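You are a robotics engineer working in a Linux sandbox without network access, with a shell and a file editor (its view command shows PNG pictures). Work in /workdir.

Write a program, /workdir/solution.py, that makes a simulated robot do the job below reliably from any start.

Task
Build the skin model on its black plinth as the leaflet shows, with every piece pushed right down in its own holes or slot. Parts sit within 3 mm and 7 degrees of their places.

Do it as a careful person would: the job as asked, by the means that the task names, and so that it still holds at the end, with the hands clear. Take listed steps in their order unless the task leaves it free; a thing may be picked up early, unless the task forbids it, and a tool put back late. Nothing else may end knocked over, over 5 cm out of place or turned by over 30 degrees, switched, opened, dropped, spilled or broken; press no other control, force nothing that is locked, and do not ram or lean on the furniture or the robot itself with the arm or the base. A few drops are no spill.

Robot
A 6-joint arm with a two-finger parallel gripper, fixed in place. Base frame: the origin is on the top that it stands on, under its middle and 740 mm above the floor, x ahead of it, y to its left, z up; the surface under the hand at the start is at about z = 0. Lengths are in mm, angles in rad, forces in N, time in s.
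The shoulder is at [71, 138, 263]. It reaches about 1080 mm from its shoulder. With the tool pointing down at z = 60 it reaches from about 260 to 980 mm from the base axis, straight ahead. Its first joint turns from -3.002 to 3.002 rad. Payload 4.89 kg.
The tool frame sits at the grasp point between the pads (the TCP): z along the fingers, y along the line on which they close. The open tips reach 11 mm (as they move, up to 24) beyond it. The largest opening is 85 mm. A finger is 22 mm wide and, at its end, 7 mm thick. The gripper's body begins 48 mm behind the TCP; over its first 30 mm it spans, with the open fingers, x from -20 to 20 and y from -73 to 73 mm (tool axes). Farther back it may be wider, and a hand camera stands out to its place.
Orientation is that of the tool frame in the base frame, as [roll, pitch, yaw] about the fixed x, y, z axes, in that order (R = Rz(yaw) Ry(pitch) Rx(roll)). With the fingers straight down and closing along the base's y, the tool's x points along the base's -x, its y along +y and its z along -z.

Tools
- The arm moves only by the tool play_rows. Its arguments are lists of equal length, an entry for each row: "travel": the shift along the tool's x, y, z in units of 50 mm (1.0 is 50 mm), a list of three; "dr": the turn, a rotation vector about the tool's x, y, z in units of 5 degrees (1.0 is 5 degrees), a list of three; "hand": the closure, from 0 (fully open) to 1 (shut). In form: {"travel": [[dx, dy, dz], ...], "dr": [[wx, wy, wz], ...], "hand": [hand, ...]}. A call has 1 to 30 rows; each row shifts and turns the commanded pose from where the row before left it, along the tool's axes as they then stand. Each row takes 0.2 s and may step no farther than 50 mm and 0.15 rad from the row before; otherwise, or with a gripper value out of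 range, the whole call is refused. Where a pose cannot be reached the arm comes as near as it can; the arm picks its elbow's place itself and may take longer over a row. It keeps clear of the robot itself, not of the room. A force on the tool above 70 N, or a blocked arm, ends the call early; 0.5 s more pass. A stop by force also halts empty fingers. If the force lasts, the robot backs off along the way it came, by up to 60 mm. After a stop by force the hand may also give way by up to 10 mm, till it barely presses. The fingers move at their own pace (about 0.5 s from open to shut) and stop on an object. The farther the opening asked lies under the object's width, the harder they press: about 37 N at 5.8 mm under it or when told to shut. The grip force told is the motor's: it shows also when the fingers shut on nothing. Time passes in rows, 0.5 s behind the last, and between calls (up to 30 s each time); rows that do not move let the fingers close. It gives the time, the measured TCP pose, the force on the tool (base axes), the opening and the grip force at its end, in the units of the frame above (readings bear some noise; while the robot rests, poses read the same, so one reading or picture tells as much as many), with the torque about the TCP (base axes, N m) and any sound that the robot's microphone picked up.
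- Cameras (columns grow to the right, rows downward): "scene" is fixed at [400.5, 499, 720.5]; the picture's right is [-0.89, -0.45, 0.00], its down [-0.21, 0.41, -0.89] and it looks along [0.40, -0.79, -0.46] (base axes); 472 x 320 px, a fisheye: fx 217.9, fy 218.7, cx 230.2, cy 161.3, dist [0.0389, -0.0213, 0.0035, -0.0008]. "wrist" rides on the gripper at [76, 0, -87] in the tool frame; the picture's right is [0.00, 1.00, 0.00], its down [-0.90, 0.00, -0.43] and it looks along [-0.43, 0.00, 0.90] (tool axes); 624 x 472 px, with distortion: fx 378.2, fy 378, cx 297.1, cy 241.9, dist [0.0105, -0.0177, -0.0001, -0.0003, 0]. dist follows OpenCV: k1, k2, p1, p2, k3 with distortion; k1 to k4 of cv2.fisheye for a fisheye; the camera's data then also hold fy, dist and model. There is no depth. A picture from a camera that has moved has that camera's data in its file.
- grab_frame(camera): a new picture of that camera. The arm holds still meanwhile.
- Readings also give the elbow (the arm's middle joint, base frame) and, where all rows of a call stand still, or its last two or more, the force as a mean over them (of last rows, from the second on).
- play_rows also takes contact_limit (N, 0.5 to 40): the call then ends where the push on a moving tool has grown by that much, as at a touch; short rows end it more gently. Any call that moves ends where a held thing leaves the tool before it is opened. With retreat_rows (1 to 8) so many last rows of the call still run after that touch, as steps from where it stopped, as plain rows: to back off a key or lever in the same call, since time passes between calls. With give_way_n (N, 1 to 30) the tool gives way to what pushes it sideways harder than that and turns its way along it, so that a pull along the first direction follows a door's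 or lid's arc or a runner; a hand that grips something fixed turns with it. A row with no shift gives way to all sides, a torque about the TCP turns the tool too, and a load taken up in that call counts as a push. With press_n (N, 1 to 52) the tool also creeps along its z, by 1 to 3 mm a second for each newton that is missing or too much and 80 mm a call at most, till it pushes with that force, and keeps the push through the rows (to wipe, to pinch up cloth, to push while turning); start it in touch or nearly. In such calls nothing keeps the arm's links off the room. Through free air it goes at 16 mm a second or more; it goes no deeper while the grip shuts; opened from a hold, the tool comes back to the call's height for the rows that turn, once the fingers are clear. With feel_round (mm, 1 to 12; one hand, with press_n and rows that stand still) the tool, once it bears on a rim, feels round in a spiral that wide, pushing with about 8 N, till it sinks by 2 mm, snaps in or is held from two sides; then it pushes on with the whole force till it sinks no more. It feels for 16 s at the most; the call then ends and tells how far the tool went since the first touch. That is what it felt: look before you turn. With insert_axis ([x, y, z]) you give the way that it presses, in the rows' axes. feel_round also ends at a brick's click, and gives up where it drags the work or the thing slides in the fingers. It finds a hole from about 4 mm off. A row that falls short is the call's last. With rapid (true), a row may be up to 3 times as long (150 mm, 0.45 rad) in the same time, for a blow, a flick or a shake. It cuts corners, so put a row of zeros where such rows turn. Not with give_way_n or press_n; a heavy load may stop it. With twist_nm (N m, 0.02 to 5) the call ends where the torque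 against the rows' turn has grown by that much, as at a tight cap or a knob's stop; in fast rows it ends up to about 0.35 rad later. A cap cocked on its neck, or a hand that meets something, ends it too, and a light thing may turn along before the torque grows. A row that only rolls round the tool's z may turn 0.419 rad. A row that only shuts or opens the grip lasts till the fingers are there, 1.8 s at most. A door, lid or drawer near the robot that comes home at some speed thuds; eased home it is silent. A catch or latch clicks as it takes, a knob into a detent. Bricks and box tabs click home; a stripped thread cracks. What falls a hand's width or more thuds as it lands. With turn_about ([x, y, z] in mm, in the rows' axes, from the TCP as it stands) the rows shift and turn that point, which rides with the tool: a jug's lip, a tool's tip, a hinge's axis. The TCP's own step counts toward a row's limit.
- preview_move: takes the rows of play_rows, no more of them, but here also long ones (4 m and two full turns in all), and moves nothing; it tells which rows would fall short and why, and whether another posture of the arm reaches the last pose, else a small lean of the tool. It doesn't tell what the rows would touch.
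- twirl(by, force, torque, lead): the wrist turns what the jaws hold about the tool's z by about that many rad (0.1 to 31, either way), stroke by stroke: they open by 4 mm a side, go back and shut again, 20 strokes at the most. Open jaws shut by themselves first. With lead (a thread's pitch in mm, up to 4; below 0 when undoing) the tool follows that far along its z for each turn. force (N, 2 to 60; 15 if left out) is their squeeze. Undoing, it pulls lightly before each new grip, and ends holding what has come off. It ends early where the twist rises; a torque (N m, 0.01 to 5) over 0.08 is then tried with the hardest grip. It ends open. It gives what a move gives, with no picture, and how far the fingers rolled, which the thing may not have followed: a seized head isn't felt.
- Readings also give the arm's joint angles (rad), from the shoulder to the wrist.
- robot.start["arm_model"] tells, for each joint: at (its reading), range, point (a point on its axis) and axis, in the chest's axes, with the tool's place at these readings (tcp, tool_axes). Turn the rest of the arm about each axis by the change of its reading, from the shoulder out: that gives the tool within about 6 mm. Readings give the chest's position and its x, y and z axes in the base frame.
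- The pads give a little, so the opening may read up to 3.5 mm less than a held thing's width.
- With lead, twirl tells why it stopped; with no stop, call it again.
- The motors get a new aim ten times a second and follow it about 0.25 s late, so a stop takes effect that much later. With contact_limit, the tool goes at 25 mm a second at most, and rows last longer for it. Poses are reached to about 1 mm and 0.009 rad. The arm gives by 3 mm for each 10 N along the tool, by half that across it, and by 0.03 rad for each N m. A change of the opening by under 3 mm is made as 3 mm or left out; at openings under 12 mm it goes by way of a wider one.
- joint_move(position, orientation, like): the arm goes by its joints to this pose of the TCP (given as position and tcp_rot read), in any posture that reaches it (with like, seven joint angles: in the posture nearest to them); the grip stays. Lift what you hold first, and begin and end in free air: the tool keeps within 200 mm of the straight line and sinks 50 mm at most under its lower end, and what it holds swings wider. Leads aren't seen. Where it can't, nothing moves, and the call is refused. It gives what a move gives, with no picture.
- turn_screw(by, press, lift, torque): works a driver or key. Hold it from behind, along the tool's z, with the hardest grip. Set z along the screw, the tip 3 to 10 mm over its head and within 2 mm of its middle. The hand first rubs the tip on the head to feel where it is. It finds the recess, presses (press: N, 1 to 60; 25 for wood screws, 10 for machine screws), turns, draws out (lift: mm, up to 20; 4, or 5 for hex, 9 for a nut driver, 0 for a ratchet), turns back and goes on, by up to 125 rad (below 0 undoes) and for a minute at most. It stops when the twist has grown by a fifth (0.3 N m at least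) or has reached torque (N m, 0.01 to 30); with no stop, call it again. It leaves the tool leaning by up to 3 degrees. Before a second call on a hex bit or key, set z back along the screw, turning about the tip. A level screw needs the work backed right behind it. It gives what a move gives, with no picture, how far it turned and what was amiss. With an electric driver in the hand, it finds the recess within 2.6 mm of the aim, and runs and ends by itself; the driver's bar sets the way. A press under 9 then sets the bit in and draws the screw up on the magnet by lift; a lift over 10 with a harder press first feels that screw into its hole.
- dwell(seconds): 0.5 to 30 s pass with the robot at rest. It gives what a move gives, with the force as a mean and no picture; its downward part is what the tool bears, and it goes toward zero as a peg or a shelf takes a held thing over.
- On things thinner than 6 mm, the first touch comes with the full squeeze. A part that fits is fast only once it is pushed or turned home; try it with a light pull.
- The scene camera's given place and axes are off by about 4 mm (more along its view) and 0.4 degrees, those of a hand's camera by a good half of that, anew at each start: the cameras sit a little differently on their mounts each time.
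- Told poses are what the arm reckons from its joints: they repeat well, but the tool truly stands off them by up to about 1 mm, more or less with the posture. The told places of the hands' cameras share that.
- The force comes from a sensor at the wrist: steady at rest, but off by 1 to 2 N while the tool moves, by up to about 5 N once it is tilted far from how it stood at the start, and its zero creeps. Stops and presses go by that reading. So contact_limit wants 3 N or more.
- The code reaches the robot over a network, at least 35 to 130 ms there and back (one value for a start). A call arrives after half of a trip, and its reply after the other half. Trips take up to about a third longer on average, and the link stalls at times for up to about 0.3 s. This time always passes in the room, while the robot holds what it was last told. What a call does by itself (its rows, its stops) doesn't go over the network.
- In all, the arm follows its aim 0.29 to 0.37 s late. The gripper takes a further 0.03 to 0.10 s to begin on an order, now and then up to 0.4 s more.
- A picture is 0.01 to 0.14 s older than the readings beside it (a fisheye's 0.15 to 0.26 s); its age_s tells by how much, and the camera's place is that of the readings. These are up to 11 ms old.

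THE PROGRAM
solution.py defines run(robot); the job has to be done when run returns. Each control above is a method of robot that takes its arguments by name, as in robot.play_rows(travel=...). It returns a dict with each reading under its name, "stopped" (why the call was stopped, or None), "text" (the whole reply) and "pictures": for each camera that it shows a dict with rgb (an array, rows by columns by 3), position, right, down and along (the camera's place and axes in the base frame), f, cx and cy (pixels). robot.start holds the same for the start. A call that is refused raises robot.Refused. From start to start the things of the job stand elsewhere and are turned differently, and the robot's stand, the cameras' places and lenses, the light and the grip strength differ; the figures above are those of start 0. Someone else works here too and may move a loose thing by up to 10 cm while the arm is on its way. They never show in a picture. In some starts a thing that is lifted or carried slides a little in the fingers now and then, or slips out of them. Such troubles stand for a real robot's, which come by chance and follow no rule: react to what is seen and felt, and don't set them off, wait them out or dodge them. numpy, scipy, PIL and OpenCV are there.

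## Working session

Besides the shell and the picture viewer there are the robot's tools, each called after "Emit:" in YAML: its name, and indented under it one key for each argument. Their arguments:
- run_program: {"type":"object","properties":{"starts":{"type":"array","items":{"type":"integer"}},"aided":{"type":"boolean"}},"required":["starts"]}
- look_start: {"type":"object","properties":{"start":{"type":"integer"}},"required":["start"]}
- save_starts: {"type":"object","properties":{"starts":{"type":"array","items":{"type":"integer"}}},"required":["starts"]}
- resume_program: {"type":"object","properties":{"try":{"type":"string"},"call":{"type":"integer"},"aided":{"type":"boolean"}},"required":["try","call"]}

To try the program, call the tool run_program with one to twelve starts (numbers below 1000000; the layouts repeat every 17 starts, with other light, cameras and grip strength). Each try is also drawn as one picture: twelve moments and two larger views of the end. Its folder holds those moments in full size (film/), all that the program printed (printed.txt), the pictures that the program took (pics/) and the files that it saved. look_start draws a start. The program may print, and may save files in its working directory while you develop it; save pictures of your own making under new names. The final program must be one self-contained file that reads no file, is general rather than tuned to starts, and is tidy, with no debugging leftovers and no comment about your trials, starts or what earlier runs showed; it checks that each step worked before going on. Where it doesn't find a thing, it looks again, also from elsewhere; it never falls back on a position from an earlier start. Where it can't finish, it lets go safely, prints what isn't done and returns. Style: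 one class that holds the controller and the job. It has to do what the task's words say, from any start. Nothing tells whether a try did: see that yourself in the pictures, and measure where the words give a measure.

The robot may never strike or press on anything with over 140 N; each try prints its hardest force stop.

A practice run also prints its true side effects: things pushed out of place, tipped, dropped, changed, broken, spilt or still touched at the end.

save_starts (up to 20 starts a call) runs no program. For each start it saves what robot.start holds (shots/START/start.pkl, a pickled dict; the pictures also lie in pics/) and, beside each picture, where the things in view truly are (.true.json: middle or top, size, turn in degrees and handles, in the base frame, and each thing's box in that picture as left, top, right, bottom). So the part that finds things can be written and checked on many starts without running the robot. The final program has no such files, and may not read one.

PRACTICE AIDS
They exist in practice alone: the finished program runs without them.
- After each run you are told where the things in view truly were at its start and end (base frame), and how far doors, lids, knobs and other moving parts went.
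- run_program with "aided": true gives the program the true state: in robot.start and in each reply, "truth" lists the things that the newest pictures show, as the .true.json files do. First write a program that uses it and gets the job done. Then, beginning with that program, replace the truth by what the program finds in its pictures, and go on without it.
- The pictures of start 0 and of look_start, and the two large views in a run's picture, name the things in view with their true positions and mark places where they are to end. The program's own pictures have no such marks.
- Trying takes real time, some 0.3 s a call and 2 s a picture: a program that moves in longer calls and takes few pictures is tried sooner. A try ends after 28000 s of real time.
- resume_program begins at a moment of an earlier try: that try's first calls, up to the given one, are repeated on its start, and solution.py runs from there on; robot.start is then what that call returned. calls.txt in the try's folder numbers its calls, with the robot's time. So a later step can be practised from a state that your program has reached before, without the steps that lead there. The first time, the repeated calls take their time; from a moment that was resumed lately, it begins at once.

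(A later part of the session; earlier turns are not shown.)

```bash
cd /workdir && cat src/d_vision.py
```

```text
# ---------------------------------------------------------------- pictures

# Hue (degrees), saturation and value ranges of the materials.
COLOURS = {
    "red": ((-9, 10), (0.5, 2), (0.25, 2)), "blue": ((207, 252), (0.4, 2), (0.1, 2)),
    "green": ((85, 145), (0.35, 2), (0.08, 2)), "purple": ((248, 300), (0.33, 2), (0.1, 2)),
    "orange": ((16, 44), (0.66, 2), (0.35, 2)), "brown": ((0, 27), (0.33, 2), (0.05, 0.68)),
    "hair": ((0, 32), (0.4, 2), (0.04, 0.48)), "teal": ((170, 198), (0.35, 2), (0.15, 2)),
    "yellow": ((46, 68), (0.26, 2), (0.3, 2)), "pink": ((-35, 9), (0.08, 0.65), (0.35, 2)),
    "beige": ((17, 75), (-1, 0.65), (0.62, 2)),
    "white": ((-360, 360), (-1, 0.2), (0.45, 2)), "grey": ((-360, 360), (-1, 0.27), (-1, 0.72))}
GLARING = {"pink": ((-75, 12), (0, 0.2), (0.88, 2))}
SHADED = {"beige": ((17, 52), (0.07, 0.8), (0.15, 2)), "yellow": ((36, 50), (0.58, 2), (0.15, 0.85)),
          "green": ((60, 90), (0.45, 2), (0.08, 0.7)), "pink": ((-25, 16), (0.35, 0.75), (0.12, 0.8)),
          "red": ((5, 32), (0.75, 2), (0.15, 0.75)), "blue": ((170, 260), (0.12, 2), (0.05, 0.5))}


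def make_view(picture, tool, gap, mount):
    """A wrist picture with its camera; mount corrects the camera's told place."""
    axes = Rotation.from_matrix(np.array([picture[key] for key in ("right", "down", "along")]).T).as_matrix()
    told = pose(picture["position"], axes)
    return Record(rgb=np.array(picture["rgb"], np.uint8), told=told, camera=told @ mount, tool=tool, gap=gap,
                  focal=np.array([picture["f"], picture["fy"]]), centre=np.array([picture["cx"], picture["cy"]]),
                  radial=np.array(picture["dist"], float)[:2], maps={}, load=[])


def smooth(view):
    """The picture without its grain, from 0 to 1."""
    if "smooth" not in view.maps:
        view.maps["smooth"] = cv2.GaussianBlur(view.rgb.astype(np.float32) / 255, (0, 0), 0.7)
    return view.maps["smooth"]


def project(view, points):
    """Pixels of points in the base frame; those behind or far beside the camera land outside the picture."""
    local = (points - view.camera[:3, 3]) @ view.camera[:3, :3]
    plane = local[..., :2] / np.maximum(local[..., 2:], 1.0)
    square = np.minimum(np.sum(plane ** 2, -1, keepdims=True), 1.5)
    return view.centre + view.focal * plane * (1 + view.radial[0] * square + view.radial[1] * square ** 2)


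def sample(image, pixels):
    pixels = np.clip(pixels, -9, 9999).astype(np.float32)
    return cv2.remap(image, pixels[..., 0], pixels[..., 1], cv2.INTER_LINEAR)


def membership(hsv, ranges):
    middle = sum(ranges[0]) / 2
    channels = ((hsv[..., 0] - middle + 180) % 360 - 180 + middle, hsv[..., 1], hsv[..., 2])
    return np.prod([np.clip(np.minimum(channel - low, high - channel) / soft + 0.5, 0, 1)
                    for channel, (low, high), soft in zip(channels, ranges, (8, 0.12, 0.06))], 0)


def colour_map(view, colour, sides=False):
    """How much each pixel looks like a material's lit top or, with sides, like any part of it, from 0 to 1."""
    if (colour, sides) not in view.maps:
        red = smooth(view)[..., 0]
        if colour in ("light", "shade"):
            result = red if colour == "light" else 1 - red
        elif colour in ("hole", "glint"):
            kind = cv2.MORPH_BLACKHAT if colour == "hole" else cv2.MORPH_TOPHAT
            spots = np.clip(cv2.morphologyEx(red, kind, np.ones((19, 19))) / 0.4, 0, 1)
            result = cv2.dilate(spots, np.ones((5, 5)))
        else:
            hsv = cv2.cvtColor(smooth(view), cv2.COLOR_RGB2HSV)
            tables = [table for table in (COLOURS, GLARING, SHADED if sides else {}) if colour in table]
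            result = np.max([membership(hsv, table[colour]) for table in tables], 0)
            if colour == "beige" and not sides:
                result *= np.clip((0.6 - hsv[..., 1]) / 0.4, 0, 1)
        view.maps[colour, sides] = np.ascontiguousarray(result, np.float32)
    return view.maps[colour, sides]


def blank_out(mask, view, points, margin):
    hull = cv2.convexHull(np.clip(project(view, points), -9999, 9999).astype(np.int32))
    cv2.fillConvexPoly(mask, hull, 0)
    cv2.polylines(mask, [hull], True, 0, 2 * margin + 1)


def open_map(view):
    """1 where the picture shows the room, 0 on the fingers and at its edge."""
    if "open" not in view.maps:
        mask = np.zeros(view.rgb.shape[:2], np.float32)
        mask[5:-5, 5:-5] = 1
        for block in hand_outline(view.gap):
            blank_out(mask, view, carry(view.tool, block), 10 if np.allclose(view.camera, view.told) else 3)
        view.maps["open"] = mask
    return view.maps["open"]


def edge_points(view, form, frame, blockers):
    """Points on the shape's visible outlines, with their outward picture normals and outline numbers."""
    eye, found, hulls = view.camera[:3, 3], [], {}
    for number, part in enumerate(form.outlines):
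        points = carry(frame, part.points)
        depth = (points - eye) @ view.camera[:3, 2]
        if depth.max() < 30:
            continue
        if part.face is not None:
            normal = frame[:3, :3] @ part.face
            if unit(eye - points[0]) @ normal < 0.25 or (part.colour == "any" and normal[2] < 0.5):
                continue
        points = points[depth > 10]
        pixels = project(view, points)
        ring = cv2.convexHull(pixels.astype(np.float32), clockwise=False, returnPoints=False).ravel()
        if len(ring) < 3:
            continue
        following = np.roll(ring, -1)
        sides = pixels[following] - pixels[ring]
        lengths = np.maximum(np.linalg.norm(sides, axis=1), 1e-6)
        normals = sides[:, ::-1] * (1, -1) / lengths[:, None]
        ends = np.cumsum(lengths)
        count = int(np.clip(ends[-1] / 3, 10, 90) * np.clip(ends[-1] / 900, 1, 8))
        along = (np.arange(count) + 0.5) * ends[-1] / count
        side = np.searchsorted(ends, along)
        share = (1 - (ends[side] - along) / lengths[side])[:, None]
        near, far = (1 - share) / depth[depth > 10][ring[side], None], share / depth[depth > 10][following[side], None]
        found.append(((points[ring[side]] * near + points[following[side]] * far) / (near + far), normals[side],
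                      np.full(count, number)))
        if part.joined:
            hulls[number] = (normals, np.sum(normals * pixels[ring], 1))
    if not found:
        return np.zeros((0, 3)), np.zeros((0, 2)), np.zeros(0, int)
    points, normals, numbers = (np.concatenate(column) for column in zip(*found))
    pixels = project(view, points)
    keep = sample(open_map(view), pixels[None])[0] > 0.99
    for number, (planes, offsets) in hulls.items():
        keep &= (numbers == number) | ((pixels @ planes.T - offsets).max(1) > 1.5)
    keep[keep] = in_sight(eye, points[keep], blockers + view.load)
    return points[keep], normals[keep], numbers[keep]


def edge_offsets(view, form, pixels, normals, numbers, reach):
    """How far along each normal the shape's edge lies in the picture, and whether one was found."""
    steps = np.arange(-reach - 2.5, reach + 2.6, 0.5)
    tracks = pixels[:, None] + normals[:, None] * steps[:, None]
    profile = sample(smooth(view), tracks)
    slope = np.linalg.norm(profile[:, 2:] - profile[:, :-2], axis=-1)
    member = np.ones(tracks.shape[:2], np.float32)
    colours = np.array([part.colour for part in form.outlines])[numbers]
    for colour in set(colours) - {"any"}:
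        member[colours == colour] = sample(colour_map(view, colour, True), tracks[colours == colour])
    if form.kind in ("plug", "vessel", "hair"):
        member = np.maximum(member, np.clip(1.1 - 5 * profile.max(-1), 0, 0.5))
    inside, outside = (member[:, :-10] + member[:, 2:-8]) / 2, (member[:, 8:-2] + member[:, 10:]) / 2
    contrast = inside - outside
    if form.grips and form.kind != "leaflet":
        change = np.linalg.norm(profile[:, 2:-8] - profile[:, 8:-2], axis=-1)
        contrast = np.where((colours == "shade")[:, None], contrast, np.maximum(contrast, inside * change))
    middle = slope[:, 4:-4]
    peak = (middle >= slope[:, 3:-5]) & (middle >= slope[:, 5:-3]) & (middle > 0.02) & (contrast > 0.12)
    peak &= sample(open_map(view), tracks[:, 5:-5]) > 0.99
    score = peak * np.sqrt(middle) * contrast / (1 + (steps[5:-5] / reach) ** 2)
    rows, best = np.arange(len(pixels)), score.argmax(1)
    before, at, after = (slope[rows, best + 4 + k] for k in (-1, 0, 1))
    fine = 0.25 * (after - before) / np.maximum(2 * at - before - after, 1e-6)
    return steps[best + 5] + np.clip(fine, -0.3, 0.3), score.max(1) > 0


def edge_equations(view, form, frame, blockers, reach):
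    """Weighted rows for a small move of the shape and of the camera, and counts of matched and visible edge."""
    points, normals, numbers = edge_points(view, form, frame, blockers)
    if len(points) < 6:
        return np.zeros((0, 6)), np.zeros((0, 6)), np.zeros(0), 0.0, 0.0
    offsets, found = edge_offsets(view, form, project(view, points), normals, numbers, reach)
    local = (points - view.camera[:3, 3]) @ view.camera[:3, :3]
    pull = np.c_[normals, -np.sum(normals * local[:, :2], 1) / local[:, 2]] * view.focal[0] / local[:, 2:]
    world = pull @ view.camera[:3, :3].T
    by_shape = np.c_[world, np.cross(points - carry(frame, form.middle), world)]
    by_camera = -np.c_[pull, np.cross(local, pull)]
    weight = np.array([part.weight for part in form.outlines])[numbers]
    root = np.sqrt(found * weight / (1 + (offsets / (0.3 * reach)) ** 2) / (0.25 + len(points) / 150))
    matched = np.sum(found / (1 + (offsets / np.hypot(1.2, 0.5 * view.focal[0] / local[:, 2])) ** 4))
    return by_shape * root[:, None], by_camera * root[:, None], offsets * root, matched, float(len(points))


def prior_equations(form, frame, expected, spread, axes):
    """Rows that hold a pose near the expected one; spread is in mm and degrees, along and about axes."""
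    rows = np.kron(np.eye(2), axes.T) / np.r_[spread[:3], np.radians(spread[3:])][:, None]
    return rows, rows @ np.r_[carry(expected, form.middle) - carry(frame, form.middle), twist(frame, expected)]


def fit(form, frame, views, blockers, spread, reaches=(8, 5, 3, 2, 2), axes=np.eye(3), expected=None):
    """Fits a shape's pose to the pictures. Gives the pose, the share of its edge that matches, and how much is seen."""
    expected = frame if expected is None else expected
    for reach in reaches:
        rows, values = prior_equations(form, frame, expected, spread, axes)
        edges = [edge_equations(view, form, frame, blockers, reach) for view in views]
        rows, values = np.vstack([rows] + [e[0] for e in edges]), np.concatenate([values] + [e[2] for e in edges])
        step = np.linalg.solve(rows.T @ rows, rows.T @ values)
        frame = stepped(frame, step[:3], step[3:], carry(frame, form.middle))
    seen = sum(e[4] for e in edges)
    return Record(pose=frame, match=sum(e[3] for e in edges) / max(seen, 1), seen=seen,
                  matches=[e[3] / max(e[4], 1) for e in edges], counts=[e[4] for e in edges])


def evidence(result):
    """By how much a fit's matched edge outweighs its unmatched edge."""
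    return result.seen * (result.match - 0.45)


def table_map(views, colour, grid, covers):
    """Mean colour membership, over the views that show them, of a grid of points."""
    total, count = np.zeros(grid.shape[:2], np.float32), np.zeros(grid.shape[:2], np.float32)
    for view in views:
        mask = open_map(view).copy()
        for points in covers:
            if np.min((points - view.camera[:3, 3]) @ view.camera[:3, 2]) > -100:
                blank_out(mask, view, points, 4)
        pixels = project(view, grid)
        shown = sample(mask, pixels)
        total += shown * sample(colour_map(view, colour), pixels)
        count += shown
    return total / np.maximum(count, 0.8)


def spot(form, views, centre, radius, covers, floors, count):
    """Best places (score, pose) for a shape's probes on the table within a square round centre."""
    cell = 2.5 if form.small else 4.0
    pad = int(max(np.linalg.norm(points[:, :2], axis=1).max() for _, points, _ in form.probes) / cell) + 2
    size = 2 * int(radius / cell) + 1
    ticks = (np.arange(size + 2 * pad) - size // 2 - pad) * cell
    grid = np.stack(np.meshgrid(centre[0] + ticks, centre[1] + ticks, [0.0], indexing="ij"), -1)[:, :, 0]
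    options = list(product(floors, [0] if form.small else range(0, 360, 5)))
    maps, best, choice = {}, np.full((size, size), -9, np.float32), np.zeros((size, size), int)
    for number, (z, yaw) in enumerate(options):
        score = np.zeros_like(best)
        for colour, points, weight in form.probes:
            key = (colour, z + points[0, 2])
            if key not in maps:
                maps[key] = table_map(views, colour, grid + key[1] * Z, covers)
            cells = np.rint((points @ turn(Z, yaw).T)[:, :2] / cell).astype(int) + pad
            score += sum(maps[key][i:i + size, j:j + size] for i, j in cells) * np.float32(weight / len(points))
        choice[score > best] = number
        best = np.maximum(best, score)
    places = []
    for _ in range(count):
        i, j = np.unravel_index(best.argmax(), best.shape)
        z, yaw = options[choice[i, j]]
        places.append((float(best[i, j]), flat(*grid[i + pad, j + pad, :2], z, yaw)))
        cv2.circle(best, (int(j), int(i)), int(35 / cell), -9, -1)
    return places


def blob_middle(form, views, middle, covers):
    """The middle of the volume near a point that has the shape's colour in the pictures."""
    reach = form.size.max() / 2 + 8
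    ticks = np.linspace(-reach, reach, 27)
    ball = np.stack(np.meshgrid(ticks, ticks, ticks), -1).reshape(27, -1, 3)
    for _ in range(3):
        share = table_map(views, form.colour, middle + ball, covers)
        share *= (np.linalg.norm(ball, axis=-1) < reach) & (ball[..., 2] + middle[2] > 0)
        weights = np.maximum(share - 0.72 * share.max(), 1e-9)
        middle = middle + np.tensordot(weights, ball, 2) / weights.sum()
    return middle


def scallop_balance(frame, views, blockers):
    """Above zero if the pictures show the scallops on the epidermis's sides along its lower edge, where they belong."""
    along, heights, balance = np.arange(-44, 44.1, 0.5), np.arange(-1, 16), 0.0
    between_hairs = np.abs(along[:, None] - (-27, 0, 27)).min(1) > 4.5
    for view, side in product(views, (-1, 1)):
        eye = view.camera[:3, 3]
        points = carry(frame, [[(x, 28.2 * side, z) for x in along] for z in heights])
        if side * unit(eye - frame[:3, 3]) @ frame[:3, 1] > 0.5:
            pixels = project(view, points)
            shown = sample(open_map(view), pixels) * in_sight(eye, points, blockers) * between_hairs
            tone = np.log(sample(smooth(view), pixels)[..., 1] + 0.02)
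            ripple = np.abs((np.gradient(tone, axis=1) * shown) @ np.exp(2j * np.pi * along / 9.5))
            balance += np.mean(ripple * np.clip(7 - heights, -2, 2))
    return balance


RESTS = {"plug": (0, 90, 180), "vessel": (0, 81), "hair": (90,), "tab": (90,), "layer": (0, 90, -90, 180)}


def resting_axes(form):
    """Ways in which a piece may stand, lean or lie; for a layer, with its length along x."""
    if form.kind == "layer":
        leans = [(0, 0), (12, 0), (-12, 0), (25, 0), (-25, 0), (0, 20), (0, -20)]
        return [turn(Y, pitch) @ turn(X, roll + extra) @ turn(Z, yaw)
                for (pitch, extra), roll, yaw in product(leans, range(0, 360, 90), (0, 180))]
    if form.kind == "vessel":
        return [turn(Z, yaw) @ turn(Y, tilt) for tilt in (0, 35, -35, 81, -81, 120, -120) for yaw in range(0, 180, 30)]
    tilts = {"plug": (35, 90, 140), "hair": (90, 70), "tab": (0, 90)}[form.kind]
    yaws = range(0, 360, 15 if form.kind == "hair" else 30)
    leaning = [turn(Z, yaw) @ turn(X, tilt) for tilt in tilts for yaw in yaws]
    return leaning + [turn(X, tilt) for tilt in (0, 180) if form.kind == "plug"]
```

```bash
cd /workdir && cat src/e_planning.py
```

```text
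# ---------------------------------------------------------------- planning
# A room holds the solids to keep clear of, the span that the base may turn in, the fingers' gap,
# and the points of the load in the tool frame.

TABLE = box(0, 0, -100, 0, 4000, 4000)
STAND = [box(0, -40, 66, 102, 310, 350), rod(0, 0, 0, 66, 125)]
COLUMN = rod(ROOT[0], ROOT[1], 100, 340, 80)
NO_LOAD = np.zeros((0, 3))
PLAY = 6.0
TRAVEL_HEIGHT = 150.0


def grasps_of(form):
    """Tool poses in a thing's own frame, with the width that each grips and its cost."""
    tools, widths, costs = [], [], []
    for style in form.grips:
        centres, radii = hand_spheres(style.width + 1)
        for (x, z), tilt, depth, shift in style.ways:
            axes = turn(Y, tilt) @ DOWN
            tip = np.array([x, 0, z]) + axes @ (shift, 0, depth)
            local = (style.contact - tip) @ axes
            touched = local[(np.abs(local[:, 0]) <= 10) & (local[:, 2] <= -1.2) & (local[:, 2] >= -34)]
            firmness = np.sqrt(touched.var(0).sum()) if len(touched) > 3 else 0.0
            tool = style.frame @ pose(tip - tip_reach(style.width) * axes[:, 2], axes)
            if firmness > 1.1 and clearance(carry(tool, centres), radii, form.solids, 1.0).min() > 0:
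                tools.append(tool)
                widths.append(style.width)
                costs.append(style.cost + 6 / firmness + (touched[:, 0].mean() / 8) ** 2
                             + (7 / touched[:, 2].min()) ** 2)
    return Record(tools=np.array(tools), widths=np.array(widths, float), costs=np.array(costs))


def base_span(points, base):
    """The span round a base angle in which the shoulder's housing keeps clear of some points."""
    angles = np.linspace(JOINT_LOW[0], JOINT_HIGH[0], 191)
    local = (points - ROOT) @ Rotation.from_rotvec(angles[:, None] * Z).as_matrix()
    blocked = angles[clearance(local, 0, [SHOULDER]).min(1) < 7]
    free = np.setdiff1d(angles, blocked)
    inside = free[np.abs(free - base).argmin()]
    low, high = blocked[blocked < inside].max(initial=-np.pi), blocked[blocked > inside].min(initial=np.pi)
    return min(low, base - 0.01), max(high, base + 0.01)


def margins(tools, room):
    """Free distance round the finger tips, the rest of the hand with its load, and the arm's links."""
    joints, reached = joints_for(tools)
    reached &= (joints[:, 0] > room.span[0]) & (joints[:, 0] < room.span[1])
    result = np.full((3, len(tools)), -np.inf)
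    if reached.any():
        centres, radii = hand_spheres(room.gap)
        tips = centres[:, 2] > -22
        body, sizes = np.vstack([centres[~tips], room.load]), np.r_[radii[~tips], np.zeros(len(room.load))]
        tools, solids = tools[reached], room.solids + [COLUMN]
        result[:, reached] = [clearance(carry(tools, centres[tips]), radii[tips], solids, 16.0).min(-1),
                              clearance(carry(tools, body), sizes, solids, 20.0).min(-1),
                              clearance(*arm_at(joints[reached])[1:], room.solids, 30.0).min(-1)]
    return result


def shortfall(margin, least, wanted):
    """A cost that is zero where there is the wanted margin, one at the least, and infinite below."""
    return np.where(margin < least, np.inf, (np.maximum(wanted - margin, 0) / (wanted - least)) ** 2)


def lean_cost(tools):
    lean = angle_between(tools[..., :3, 2], -Z)
    return np.where(lean > 72, np.inf, (lean / 40) ** 2)


def strain(tools, room):
    """How awkward each tool pose is; infinite where it is out of reach or something is in the way."""
    joints = joints_for(tools)[0]
    tips, body, links = margins(tools, room)
    spare = np.minimum(spare_travel(joints), 3 * np.minimum(joints[:, 0] - room.span[0], room.span[1] - joints[:, 0]))
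    return (4 * shortfall(tips, 0.2, 3.5) + 4 * shortfall(body, 2, 14) + 4 * shortfall(links, 6, 30)
            + 2 * shortfall(spare, 0.04, 0.4))


def end_costs(tools, rises, room):
    """Cost of each tool pose as one end of a transfer, which the hand reaches and leaves vertically."""
    cost = lean_cost(tools) + (angle_between(tools[:, :3, :3] @ unit(CAMERA_PLACE - 30 * Z), Z) / 75) ** 4
    worst = np.zeros(len(tools))
    for rise in rises:
        left = np.isfinite(cost + worst)
        worst[left] = np.maximum(worst[left], strain(moved(tools[left], rise * Z), room))
    return cost + worst


def plan_transfer(form, grasps, source, target, room, limit=np.inf):
    """The best grasp, as a tool pose in the thing's frame for each end, to take it from source to target."""
    spins = np.array([flat(0, 0, 0, 360 * k / form.symmetry) for k in range(form.symmetry)])
    spun = spins @ grasps.tools[:, None]
    ends = [(source @ spun, (0, 20, 60)), (target @ spun, (0, form.entry / 2, form.entry + 25))]
    bound = grasps.costs + sum(lean_cost(tools).min(1) for tools, _ in ends)
    best, batch = None, max(10, 240 // form.symmetry)
    for width in np.unique(grasps.widths):
        opened = changed(room, gap=width + PLAY)
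        order = [k for k in np.argsort(bound) if grasps.widths[k] == width]
        for first in range(0, len(order), batch):
            chosen, costs = np.array(order[first:first + batch]), []
            chosen = chosen[bound[chosen] < limit - 0.3]
            for tools, rises in ends:
                costs.append(end_costs(tools[chosen].reshape(-1, 4, 4), rises, opened).reshape(-1, form.symmetry))
                possible = np.isfinite(costs[-1]).any(1)
                chosen, costs = chosen[possible], [cost[possible] for cost in costs]
            totals = grasps.costs[chosen] + costs[0].min(1) + costs[1].min(1)
            if totals.min(initial=np.inf) < limit:
                k, limit = totals.argmin(), totals.min()
                best = Record(cost=limit, width=width, pick=spun[chosen[k], costs[0][k].argmin()],
                              place=spun[chosen[k], costs[1][k].argmin()])
    return best


def plan_delivery(form, grasps, source, target, room, limit=np.inf):
    """A transfer that ends at the target or, where the fingers would be in the way, a short drop above it."""
    for drop in (0, 3, 6):
        plan = plan_transfer(form, grasps, source, moved(target, drop * Z), room, limit - drop)
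        if plan:
            return changed(plan, cost=plan.cost + drop, drop=drop)
    return None


def leaning_axes(leans, turns):
    """Tool axes that point down or lean from that by some angles, each at some turns round the vertical."""
    tilts = [np.eye(3)] + [turn(turn(Z, yaw) @ X, lean) for lean in leans for yaw in range(0, 360, 45)]
    return np.array([tilt @ turn(Z, 360 * k / turns) @ DOWN for tilt in tilts for k in range(turns)])


def plan_drag(points, room):
    """The tool pose with the shut tips on top of a thing's points, and the shift that takes it into the open."""
    floor, ceiling = points[:, 2].min(), points[:, 2].max()
    walls = [solid for solid in room.solids if corners(solid)[:, 2].max() > floor + 4]
    lengths = np.arange(0, 51, 5)
    shifts = np.array([[turn(Z, yaw) @ X * length for length in lengths] for yaw in range(0, 360, 15)])
    gaps = clearance(points + shifts[:, :, None], 0, walls, 18.0).min(-1)
    passable = np.minimum.accumulate(gaps, 1) > min(gaps[0, 0], 0) - 1
    gains = np.where(passable & (lengths >= 15), gaps - lengths / 10, -np.inf)
    shift = shifts[np.unravel_index(gains.argmax(), gains.shape)]
    axes = leaning_axes((15, 30), 12)
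    tools = np.tile(np.eye(4), (len(axes), 1, 1))
    tools[:, :3, :3] = axes
    tools[:, :3, 3] = points[points[:, 2] > ceiling - 5].mean(0) - tip_reach(0) * axes[:, :, 2]
    tools[:, 2, 3] += ceiling - carry(tools, hand_spheres(0)[0])[..., 2].min(1) + 1
    shut = changed(room, gap=0)
    costs = end_costs(tools, (0, 30), shut) + end_costs(moved(tools, shift), (0, 30), shut)
    return (tools[costs.argmin()], shift) if np.isfinite(costs.min() - gains.max()) else (None, None)


def lowest_point(tool, room):
    centres, radii = hand_spheres(room.gap)
    return min(np.min(carry(tool, centres)[:, 2] - radii), carry(tool, room.load)[:, 2].min(initial=np.inf))


def path_margin(path, room):
    """The least free distance along a path of tool poses."""
    tools = np.array(path)
    if np.abs(np.diff(joints_for(tools)[0], axis=0)).max(initial=0) > 0.5:
        return -np.inf
    return margins(tools, room).min()


def way_up(start, height, room):
    """Poses from start up to where the hand and its load are above a height, and by how much the way is too tight."""
    rise = height - lowest_point(start, room)
    if rise <= 0:
        return [start], 0.0
    wanted = min(path_margin([start], room) - 1, 8.0)
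    pulls = [pull * unit((ROOT - start[:3, 3]) * (1, 1, 0)) for pull in (0, 30, 70, 130, -50)]
    steps = [0 * X] + [turn(Z, yaw) @ X * size for size in (45, 100) for yaw in range(0, 360, 45)]
    best, most = [start], -np.inf
    for step, pull in product(steps, pulls):
        corners_passed = [start, moved(start, step), moved(start, step + pull + rise * Z)]
        margin = path_margin([start] + paced(corners_passed, 15), room)
        if margin > most + 0.5:
            best, most = corners_passed, margin
        if margin >= wanted:
            break
    return best, max(wanted - most, 0.0) if most > min(wanted, 1.5) - 1 else np.inf


def plan_route(start, goal, room):
    """Legs, each a list of poses, that lead up from start, across by the joints and down to goal."""
    best, least = None, np.inf
    for height in TRAVEL_HEIGHT + np.array([0, 50, 120, 220]):
        (up, tight_up), (down, tight_down) = way_up(start, height, room), way_up(goal, height, room)
        first, last = joints_for(np.array([up[-1], down[-1]]))[0]
        count = int(np.max(np.abs(last - first) / (0.025, 0.025, 0.03, 0.045, 0.045, 0.065))) + 2
        across = list(arm_at(np.linspace(first, last, count))[0])
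        margin = path_margin(across, room)
        sag = height - 30 - min(lowest_point(tool, room) for tool in across[::5])
        tight = tight_up + tight_down + max(15 - margin, 0) + max(sag, 0) / 20
        if margin > 2 and tight < least:
            best, least = [[tool] for tool in up[1:]] + [across] + [[tool] for tool in down[-2::-1]], tight
        if least == 0:
            break
    return best


def plan_views(points, distance, slant, current, earlier, blockers, room):
    """Tool poses, best first, from which the wrist camera sees the points, unlike the earlier tool poses."""
    target = points.mean(0)
    axes = np.tile(leaning_axes((18, 36), 15), (4, 1, 1))
    ranges = np.repeat([1.0, 1.25, 1.6, 2.0], len(axes) // 4)
    sights = axes @ unit(np.array([-0.25, 0, 1]))
    eyes = target - sights * distance * ranges[:, None]
    tools = np.tile(np.eye(4), (len(axes), 1, 1))
    tools[:, :3, :3], tools[:, :3, 3] = axes, eyes - axes @ CAMERA_PLACE
    joints, usable = joints_for(tools)
    usable &= (tools[:, 2, 3] > 135) & (joints[:, 0] > room.span[0]) & (joints[:, 0] < room.span[1])
    tools, joints, sights, eyes, ranges = (a[usable] for a in (tools, joints, sights, eyes, ranges))
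    cost = 4 * (ranges - 1) + ((angle_between(sights, -Z) - slant) / 20) ** 2
    cost += np.abs(joints - joints_for(current[None])[0]) @ (0.4, 0.4, 0.4, 0.4, 0.4, 0.25)
    for tool in earlier:
        cost += 4 * np.exp(-(angle_between(sights, target - carry(tool, CAMERA_PLACE)) / 32) ** 2)
        cost += np.exp(-(angle_between(tools[:, :3, 0], tool[:3, 0]) / 45) ** 2)
    cost += 8 * (1 - in_sight(eyes[:, None], points[None, ::len(points) // 12 + 1], blockers).mean(1))
    order = np.argsort(cost)[:200]
    cost = cost[order] + 2 * strain(tools[order], room)
    return [tools[order[k]] for k in np.argsort(cost)[:6] if np.isfinite(cost[k])]
```

```bash
cd /workdir && sed -n 1,340p src/f_job.py
```

```text
# ---------------------------------------------------------------- the job

FIXTURES = ["parts tray", "plinth", "layer tray", "leaflet"]
LAYERS = ["fat layer", "dermis layer", "epidermis layer"]
SMALL = [name for name in SEATS if name not in LAYERS]
MATCH = 0.45
DENSITY = 7.5e-6  # weight of a piece, in N per cubic mm of its bounding box


class SkinModelBuilder:
    """Drives the arm, keeps track of where everything is, and builds the model.

    A step that does not work out raises RuntimeError; the piece is then looked for and tried again.
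    """

    def __init__(self, robot):
        self.robot = robot
        self.shapes = catalogue()
        self.grasps = {name: grasps_of(form) for name, form in self.shapes.items() if form.grips}
        self.poses, self.since, self.lost, self.built = {}, {}, {}, []
        self.views, self.mount = [], np.eye(4)
        self.held, self.closure, self.leaflet_home = None, 0.0, None
        self.read(robot.start)
        self.aim = self.tool

    # ------------------------------------------------------------ what is where

    def solids(self, *without):
        return [solid for name, frame in self.poses.items() if name not in without
                for solid in solids_at(self.shapes[name], frame)]

    def span(self, leaflet):
        """The base angles that keep the shoulder off the leaflet, were it at this pose."""
        edge = skin(self.shapes["leaflet"].solids[0], 10.0)
        edge = edge[edge[:, 2] > ROOT[2] - 75]
        return base_span(carry(leaflet, edge), joints_for(self.tool[None])[0][0, 0])

    def room(self, *without):
        guarded = "leaflet" in self.poses
        load = carry(self.held.pose, self.shapes[self.held.name].points) if self.held else NO_LOAD
        return Record(solids=[TABLE] + STAND + self.solids(*without), gap=round(self.gap), load=load,
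                      span=self.span(self.poses["leaflet"]) if guarded else (-np.pi, np.pi))

    def seat(self, name):
        carrier, place = SEATS[name]
        return self.poses[carrier] @ pose(place)

    def middle(self, name):
        return carry(self.poses[name], self.shapes[name].middle)

    def set_pose(self, name, frame):
        """Notes a thing's pose; the plinth takes along what is built on it."""
        if name == "plinth" and self.built:
            change = frame @ inverse(self.poses[name])
            self.poses.update({piece: change @ self.poses[piece] for piece in self.built})
        self.poses[name] = frame

    def height_over_seat(self, name):
        """How far a piece stands proud of its seat; infinite if it is not in line with its holes."""
        form = self.shapes[name]
        miss = inverse(self.seat(name)) @ self.poses[name]
        shift, tilt = carry(miss, form.middle) - form.middle, angle_between(miss[:3, 2], Z)
        period = 360 / form.symmetry
        yaw = abs((heading(miss) + period / 2) % period - period / 2) if form.symmetry <= 2 else 0.0
        return shift[2] if np.linalg.norm(shift[:2]) < 3 and shift[2] > -5 and max(tilt, yaw) < 10 else np.inf

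    # ------------------------------------------------------------ moving

    def read(self, reply):
        self.tool = pose(reply["position"], Rotation.from_euler("xyz", reply["tcp_rot"]).as_matrix())
        self.gap = float(reply["finger_gap"])
        self.force = np.array(reply["contact_force"], float)
        self.pull = -reply.get("mean force", self.force)[2]

    def play(self, poses, **options):
        """Sends poses as rows. Gives whether they all ran."""
        for first in range(0, len(poses), 30):
            chunk = poses[first:first + 30]
            rows = [inverse(a) @ b for a, b in zip([self.aim] + chunk, chunk)]
            reply = self.robot.play_rows(travel=[(row[:3, 3] / 50).tolist() for row in rows],
                                         dr=[np.degrees(twist(np.eye(4), row) / 5).tolist() for row in rows],
                                         hand=[self.closure] * len(rows), **options)
            self.read(reply)
            astray = np.linalg.norm(chunk[-1][:3, 3] - self.tool[:3, 3]) > 8
            ran = not (reply["stopped"] or astray or np.linalg.norm(twist(self.tool, chunk[-1])) > 0.06)
            self.aim = chunk[-1] if ran else self.tool
            if self.held and self.closure == 1 and self.gap < 0.4 * self.held.gap:
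                self.note_drop()
            if not ran:
                return False
        return True

    def note_drop(self):
        name, self.held = self.held.name, None
        self.lost[name] = self.tool[:3, 3] * (1, 1, 0)
        raise RuntimeError(f"the {name} slipped out of the fingers")

    def move(self, legs, step=46.0, **options):
        """Follows legs of poses, with a short halt after each. Gives whether the arm got there."""
        poses = [self.aim]
        for leg in legs:
            steps = paced(poses[-1:] + leg, step)
            poses += steps + steps[-1:]
        ran = self.play(poses[1:], **options)
        if np.linalg.norm(self.aim[:3, 3] - self.tool[:3, 3]) > 1.8:
            self.aim = self.tool
        return ran

    def travel(self, goal):
        legs = plan_route(self.aim, goal, self.room())
        if legs is None:
            raise RuntimeError("there is no free way for the arm")
        if not self.move(legs):
            raise RuntimeError("the arm was stopped on its way")

    def settle(self, goal):
        """Goes straight to a nearby pose and trims off what the arm misses it by."""
        self.move([[goal]], 12.0)
        for _ in range(3):
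            shift, rotation = goal[:3, 3] - self.tool[:3, 3], twist(self.tool, goal)
            if np.linalg.norm(shift[:2]) < 0.55 and np.linalg.norm(rotation) < 0.009:
                break
            self.play([stepped(self.aim, 0.6 * shift, 0.6 * rotation, self.aim[:3, 3])] * 2)

    def rise(self, height):
        self.move([[moved(self.aim, height * Z)]], 14.0)

    def lower(self, height, limit=5.0):
        """Goes down to a height of the tool, or till something is touched. Gives the height left."""
        depth = max(self.tool[2, 3] - height, 0.5)
        self.play(paced([self.aim, moved(self.aim, -depth * Z)], 4.0), contact_limit=limit)
        return self.tool[2, 3] - height

    def press(self, force, shift=0 * X, **options):
        """Pushes straight down with a force, perhaps going sideways meanwhile, then eases off."""
        down = self.aim[:3, :3].T @ -Z
        rows = [self.aim] * 5 + paced([self.aim, moved(self.aim, shift)], 3.0)
        self.play(rows, press_n=force, insert_axis=down.tolist(), **options)
        self.aim = self.tool
        self.play([moved(self.aim, max(self.force[2], 0) / 2.6 * Z)] * 2)
        self.aim = self.tool

    def weigh(self):
        """The downward pull on the tool at rest."""
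        self.play([self.aim] * 5)
        return self.pull

    def set_gap(self, gap):
        self.closure = float(np.clip(1 - gap / OPEN, 0, 1))
        self.play([self.aim] * 2)

    # ------------------------------------------------------------ looking

    def snap(self):
        view = make_view(self.robot.grab_frame(camera="wrist")["pictures"]["wrist"], self.tool, self.gap, self.mount)
        if self.held:
            view.load = solids_at(self.shapes[self.held.name], self.tool @ self.held.pose)
        for old in self.views[:-8]:
            old.maps.clear()
        view.number = len(self.views)
        self.views.append(view)
        return view

    def look(self, points, distance, slant, count, without=()):
        """Takes pictures of some points from different sides."""
        views = []
        for _ in range(count):
            room = self.room()
            tools = plan_views(points, distance, slant, self.aim, [view.tool for view in views],
                               self.solids(*without), room)
            legs = next(filter(None, (plan_route(self.aim, tool, room) for tool in tools)), None)
            if legs and self.move(legs):
                views.append(self.snap())
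        return views

    def best_views(self, name, count):
        """The nearest pictures that show a thing where it lies now."""
        middle = self.middle(name)
        views = [view for view in self.views[self.since[name]:]
                 if np.all(np.abs(project(view, middle) - view.centre) < 0.9 * view.centre)]
        return sorted(views, key=lambda view: np.linalg.norm(view.camera[:3, 3] - middle))[:count]

    def blockers(self, name, frame):
        """The solids that may hide a thing at this pose."""
        if name != "plinth" or not self.built:
            return self.solids(name)
        change = frame @ inverse(self.poses[name])
        riding = [solid for piece in self.built for solid in solids_at(self.shapes[piece], change @ self.poses[piece])]
        return self.solids(name, *self.built) + riding

    def refit(self, name, frame, views, slack=2.0, reaches=(6, 4, 3, 2, 2)):
        """Fits a thing near a pose; slack is how far off that pose may be."""
        form, expected = self.shapes[name], frame
        if form.small:
            spread = (slack, slack, slack, 3 * slack, 3 * slack, 0.1 if form.symmetry > 2 else 3 * slack)
        elif name in LAYERS and name not in self.built:
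            spread = (slack, slack, slack, slack / 2, slack / 2, slack / 2)
        else:
            spread = (slack, slack, 0.4, 0.05, 0.05, slack / 3)
            expected = flat(*frame[:2, 3], self.seat(name)[2, 3] if name in LAYERS else 0.0, heading(frame))
        return fit(form, frame, views, self.blockers(name, frame), spread, reaches, frame[:3, :3], expected)

    def at_rest(self, name, result, views):
        """The same fit with the piece standing or lying squarely, where the pictures bear that out."""
        form, frame = self.shapes[name], result.pose
        axis = frame[:3, 2 if form.small else np.abs(frame[2, :3]).argmax()]
        excess = min((angle_between(axis, Z) - rest for rest in RESTS.get(form.kind, ())), key=abs, default=90)
        if abs(excess) > (12 if form.small else 2):
            return result
        frame = stepped(frame, 0, unit(np.cross(axis, Z)) * np.radians(excess), carry(frame, form.middle))
        yaw = 0.1 if form.symmetry > 2 and abs(frame[2, 2]) > 0.9 else 3.0
        square = fit(form, frame, views, self.blockers(name, frame), (2, 2, 2, 0.03, 0.03, yaw), (4, 3, 2, 2))
        return square if square.match > result.match - 0.035 else result

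    def oddness(self, name, frame):
        """By how much a piece at this pose would sink into things, float over them or be off balance."""
        form = self.shapes[name]
        points = carry(frame, form.points)
        gaps = clearance(points, 0, [TABLE] + self.solids(name))
        if frame[2, 2] > 0.97 and points[:, 2].min() > 0:
            gaps = np.where(form.points[:, 2] <= form.entry, np.maximum(gaps, 0), gaps)
        support = cv2.convexHull(points[gaps < max(gaps.min(), 0) + 3, :2].astype(np.float32))
        overhang = -cv2.pointPolygonTest(support, carry(frame, form.middle)[:2].tolist(), True)
        return max(abs(gaps.min()) - 2, 0) + np.clip(overhang - 3, 0, 4) / 2

    def starts(self, name, views, centre, radius):
        """Rough poses at which a thing might be."""
        form, strayed = self.shapes[name], name in self.since
        others = [other for other in self.poses if other in SEATS and other != name and form.grips
                  and (self.shapes[other].small or self.shapes[other].colour == form.colour)]
        covers = [carry(self.poses[other], self.shapes[other].points) for other in others if form.small]
        if "leaflet" in self.poses and name != "leaflet":
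            covers.append(carry(self.poses["leaflet"], self.shapes["leaflet"].outlines[0].points))
        floors = range(4, 112 if strayed else 40, 8) if name in SEATS else (0,)
        places = spot(form, views, centre, radius, covers, floors, 2 if form.small else 5)
        places = [place for score, place in places if score > max(0.12, 0.6 * places[0][0])]
        if name in LAYERS and strayed:
            return [place @ pose((form.size[2] - np.abs(axes[2, 1:]) @ form.size[1:] / 2) * Z - axes @ form.middle, axes)
                    for place in places[:3] for axes in resting_axes(form)]
        if not form.small:
            return [place @ flat(0, 0, 0, yaw) for place in places for yaw in (0, 180)]
        middles = [blob_middle(form, views, place[:3, 3], covers) for place in places]
        frames = [pose(middle - axes @ form.middle, axes) for middle in middles for axes in resting_axes(form)]
        if form.kind in ("hair", "tab"):
            frames += [self.poses["parts tray"] @ pose(p) for p in (HAIR_RACK if form.kind == "hair" else TAB_RACK)]
        return frames

    def worth(self, name, result):
        """How believable a fit is; not at all where another piece is known to be."""
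        middle = carry(result.pose, self.shapes[name].middle)
        if any(np.linalg.norm(self.middle(other) - middle) < 7 for other in self.poses if other != name):
            return 0.0
        oddness = self.oddness(name, result.pose) if name in SMALL else 0.0
        return result.match * result.seen / (result.seen + 20) - 0.03 * oddness

    def search(self, name, views, centre, radius):
        """Seeks a thing in the pictures, and notes its pose if it is found."""
        worth = partial(self.worth, name)
        rough = [self.refit(name, frame, views, 8.0, (11, 7, 4)) for frame in self.starts(name, views, centre, radius)]
        fine = [self.refit(name, result.pose, views, 5.0) for result in sorted(rough, key=worth)[-6:]]
        best = max((self.at_rest(name, result, views) for result in fine), key=worth, default=None)
        if best is not None and name in LAYERS:
            middle = pose(self.shapes[name].middle)
            turned = [best.pose @ middle @ pose(axes=turn(axis, 180)) @ inverse(middle) for axis in (X, Y, Z)]
            best = max([best] + [self.refit(name, frame, views) for frame in turned], key=evidence)
        if best is None or worth(best) < 0.42:
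            return False
        self.set_pose(name, best.pose)
        self.since[name] = views[0].number
        self.lost.pop(name, None)
        return True

    def confirm(self, name, fresh, slack=2.0):
        """Refines a thing's pose with new pictures. Gives whether they show it there."""
        frame = self.poses[name]
        rolls = (0, 40, -40, 81, -81) if self.shapes[name].kind == "vessel" and len(fresh) > 1 else (0,)
        starts = [stepped(frame, 0, np.radians(roll) * frame[:3, 1], carry(frame, TUBE)) for roll in rolls]
        fits = [self.refit(name, start, fresh, slack) for start in starts]
        best = int(np.argmax([evidence(result) - 8 * bool(roll) for result, roll in zip(fits, rolls)]))
        result, views = fits[best], fresh
        if result.seen < 10 or result.match < MATCH:
            return False
        if name != "plinth" and name not in self.built:
            both = fresh + [view for view in self.best_views(name, 4) if view.number < fresh[0].number][:3]
            joint = self.refit(name, starts[best], both, slack)
            if np.dot(joint.matches[:len(fresh)], joint.counts[:len(fresh)]) > 0.8 * result.match * result.seen:
                result, views = joint, both
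            else:
                self.since[name] = fresh[0].number
        self.set_pose(name, self.at_rest(name, result, views).pose)
        return True

    def find(self, name):
        """Seeks a thing anew: first round its last place, then farther and farther over the table."""
        known = name if name in self.poses else "parts tray" if name in SMALL else "plinth"
        centre = self.lost.get(name, self.middle(known) * (1, 1, 0))
        if not self.held:
            self.set_gap(OPEN)
        ring = [centre + turn(Z, yaw) @ X * 280 for yaw in range(0, 360, 60)]
        for spot_at in [centre, centre] + ring + [self.middle(other) * (1, 1, 0) for other in FIXTURES[:3]]:
            views = self.look((spot_at + 20 * Z)[None], 380, 22, 3, [name])
            if views and self.search(name, views, spot_at, 220):
                return
        raise LookupError(f"the {name} is nowhere to be seen")

    def locate(self, name, count=2):
        """Makes sure of a thing's pose from close by. Gives the pictures."""
        form = self.shapes[name]
        for _ in range(4):
            if name in self.poses and name not in self.lost:
                points = carry(self.poses[name], np.vstack([part.points for part in form.outlines]))
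                views = self.look(points, 200 + 0.4 * form.size.max(), 38 if form.small else 25, count, [name])
                if views and self.confirm(name, views, 2.0 if name in SEATS else 4.0):
                    return views
            self.find(name)
            if name == "epidermis layer":
                self.read_print(name)
        raise RuntimeError(f"the {name} cannot be made out")

    def read_print(self, name):
        """Tells from its printed sides which way up the epidermis is, as its holes look alike from both faces."""
        form, views = self.shapes[name], []
        for _ in range(3):
            views += self.look(carry(self.poses[name], form.points), 230, 55, 2, [name])
            balance = scallop_balance(self.poses[name], views, self.solids(name)) if self.confirm(name, views) else 0.0
            if balance < -1:
                self.poses[name] = self.poses[name] @ pose(2 * form.middle, turn(Y, 180))
            if abs(balance) > 1:
                return

    def survey(self):
        """Finds the large things from high up, with the arm's base at rest till the leaflet is known."""
        base = np.degrees(joints_for(self.tool[None])[0][0, 0])
        centre = self.tool[:3, 3]
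        self.rise(max(420 - centre[2], 1))
        for count, (yaw, lean) in enumerate(((70, 10), (0, 0), (-70, 10), (-120, 15), (-35, 30), (35, 30), (130, 15))):
            axes = turn(Z, base + yaw) @ turn(Y, -lean) @ DOWN
            self.travel(pose(turn(Z, base) @ (430, 138, 800) + HAND * axes[:, 2], axes))
            self.snap()
            if count >= 3 and all([name in self.poses or self.search(name, self.views, centre, 700) for name in FIXTURES]):
```

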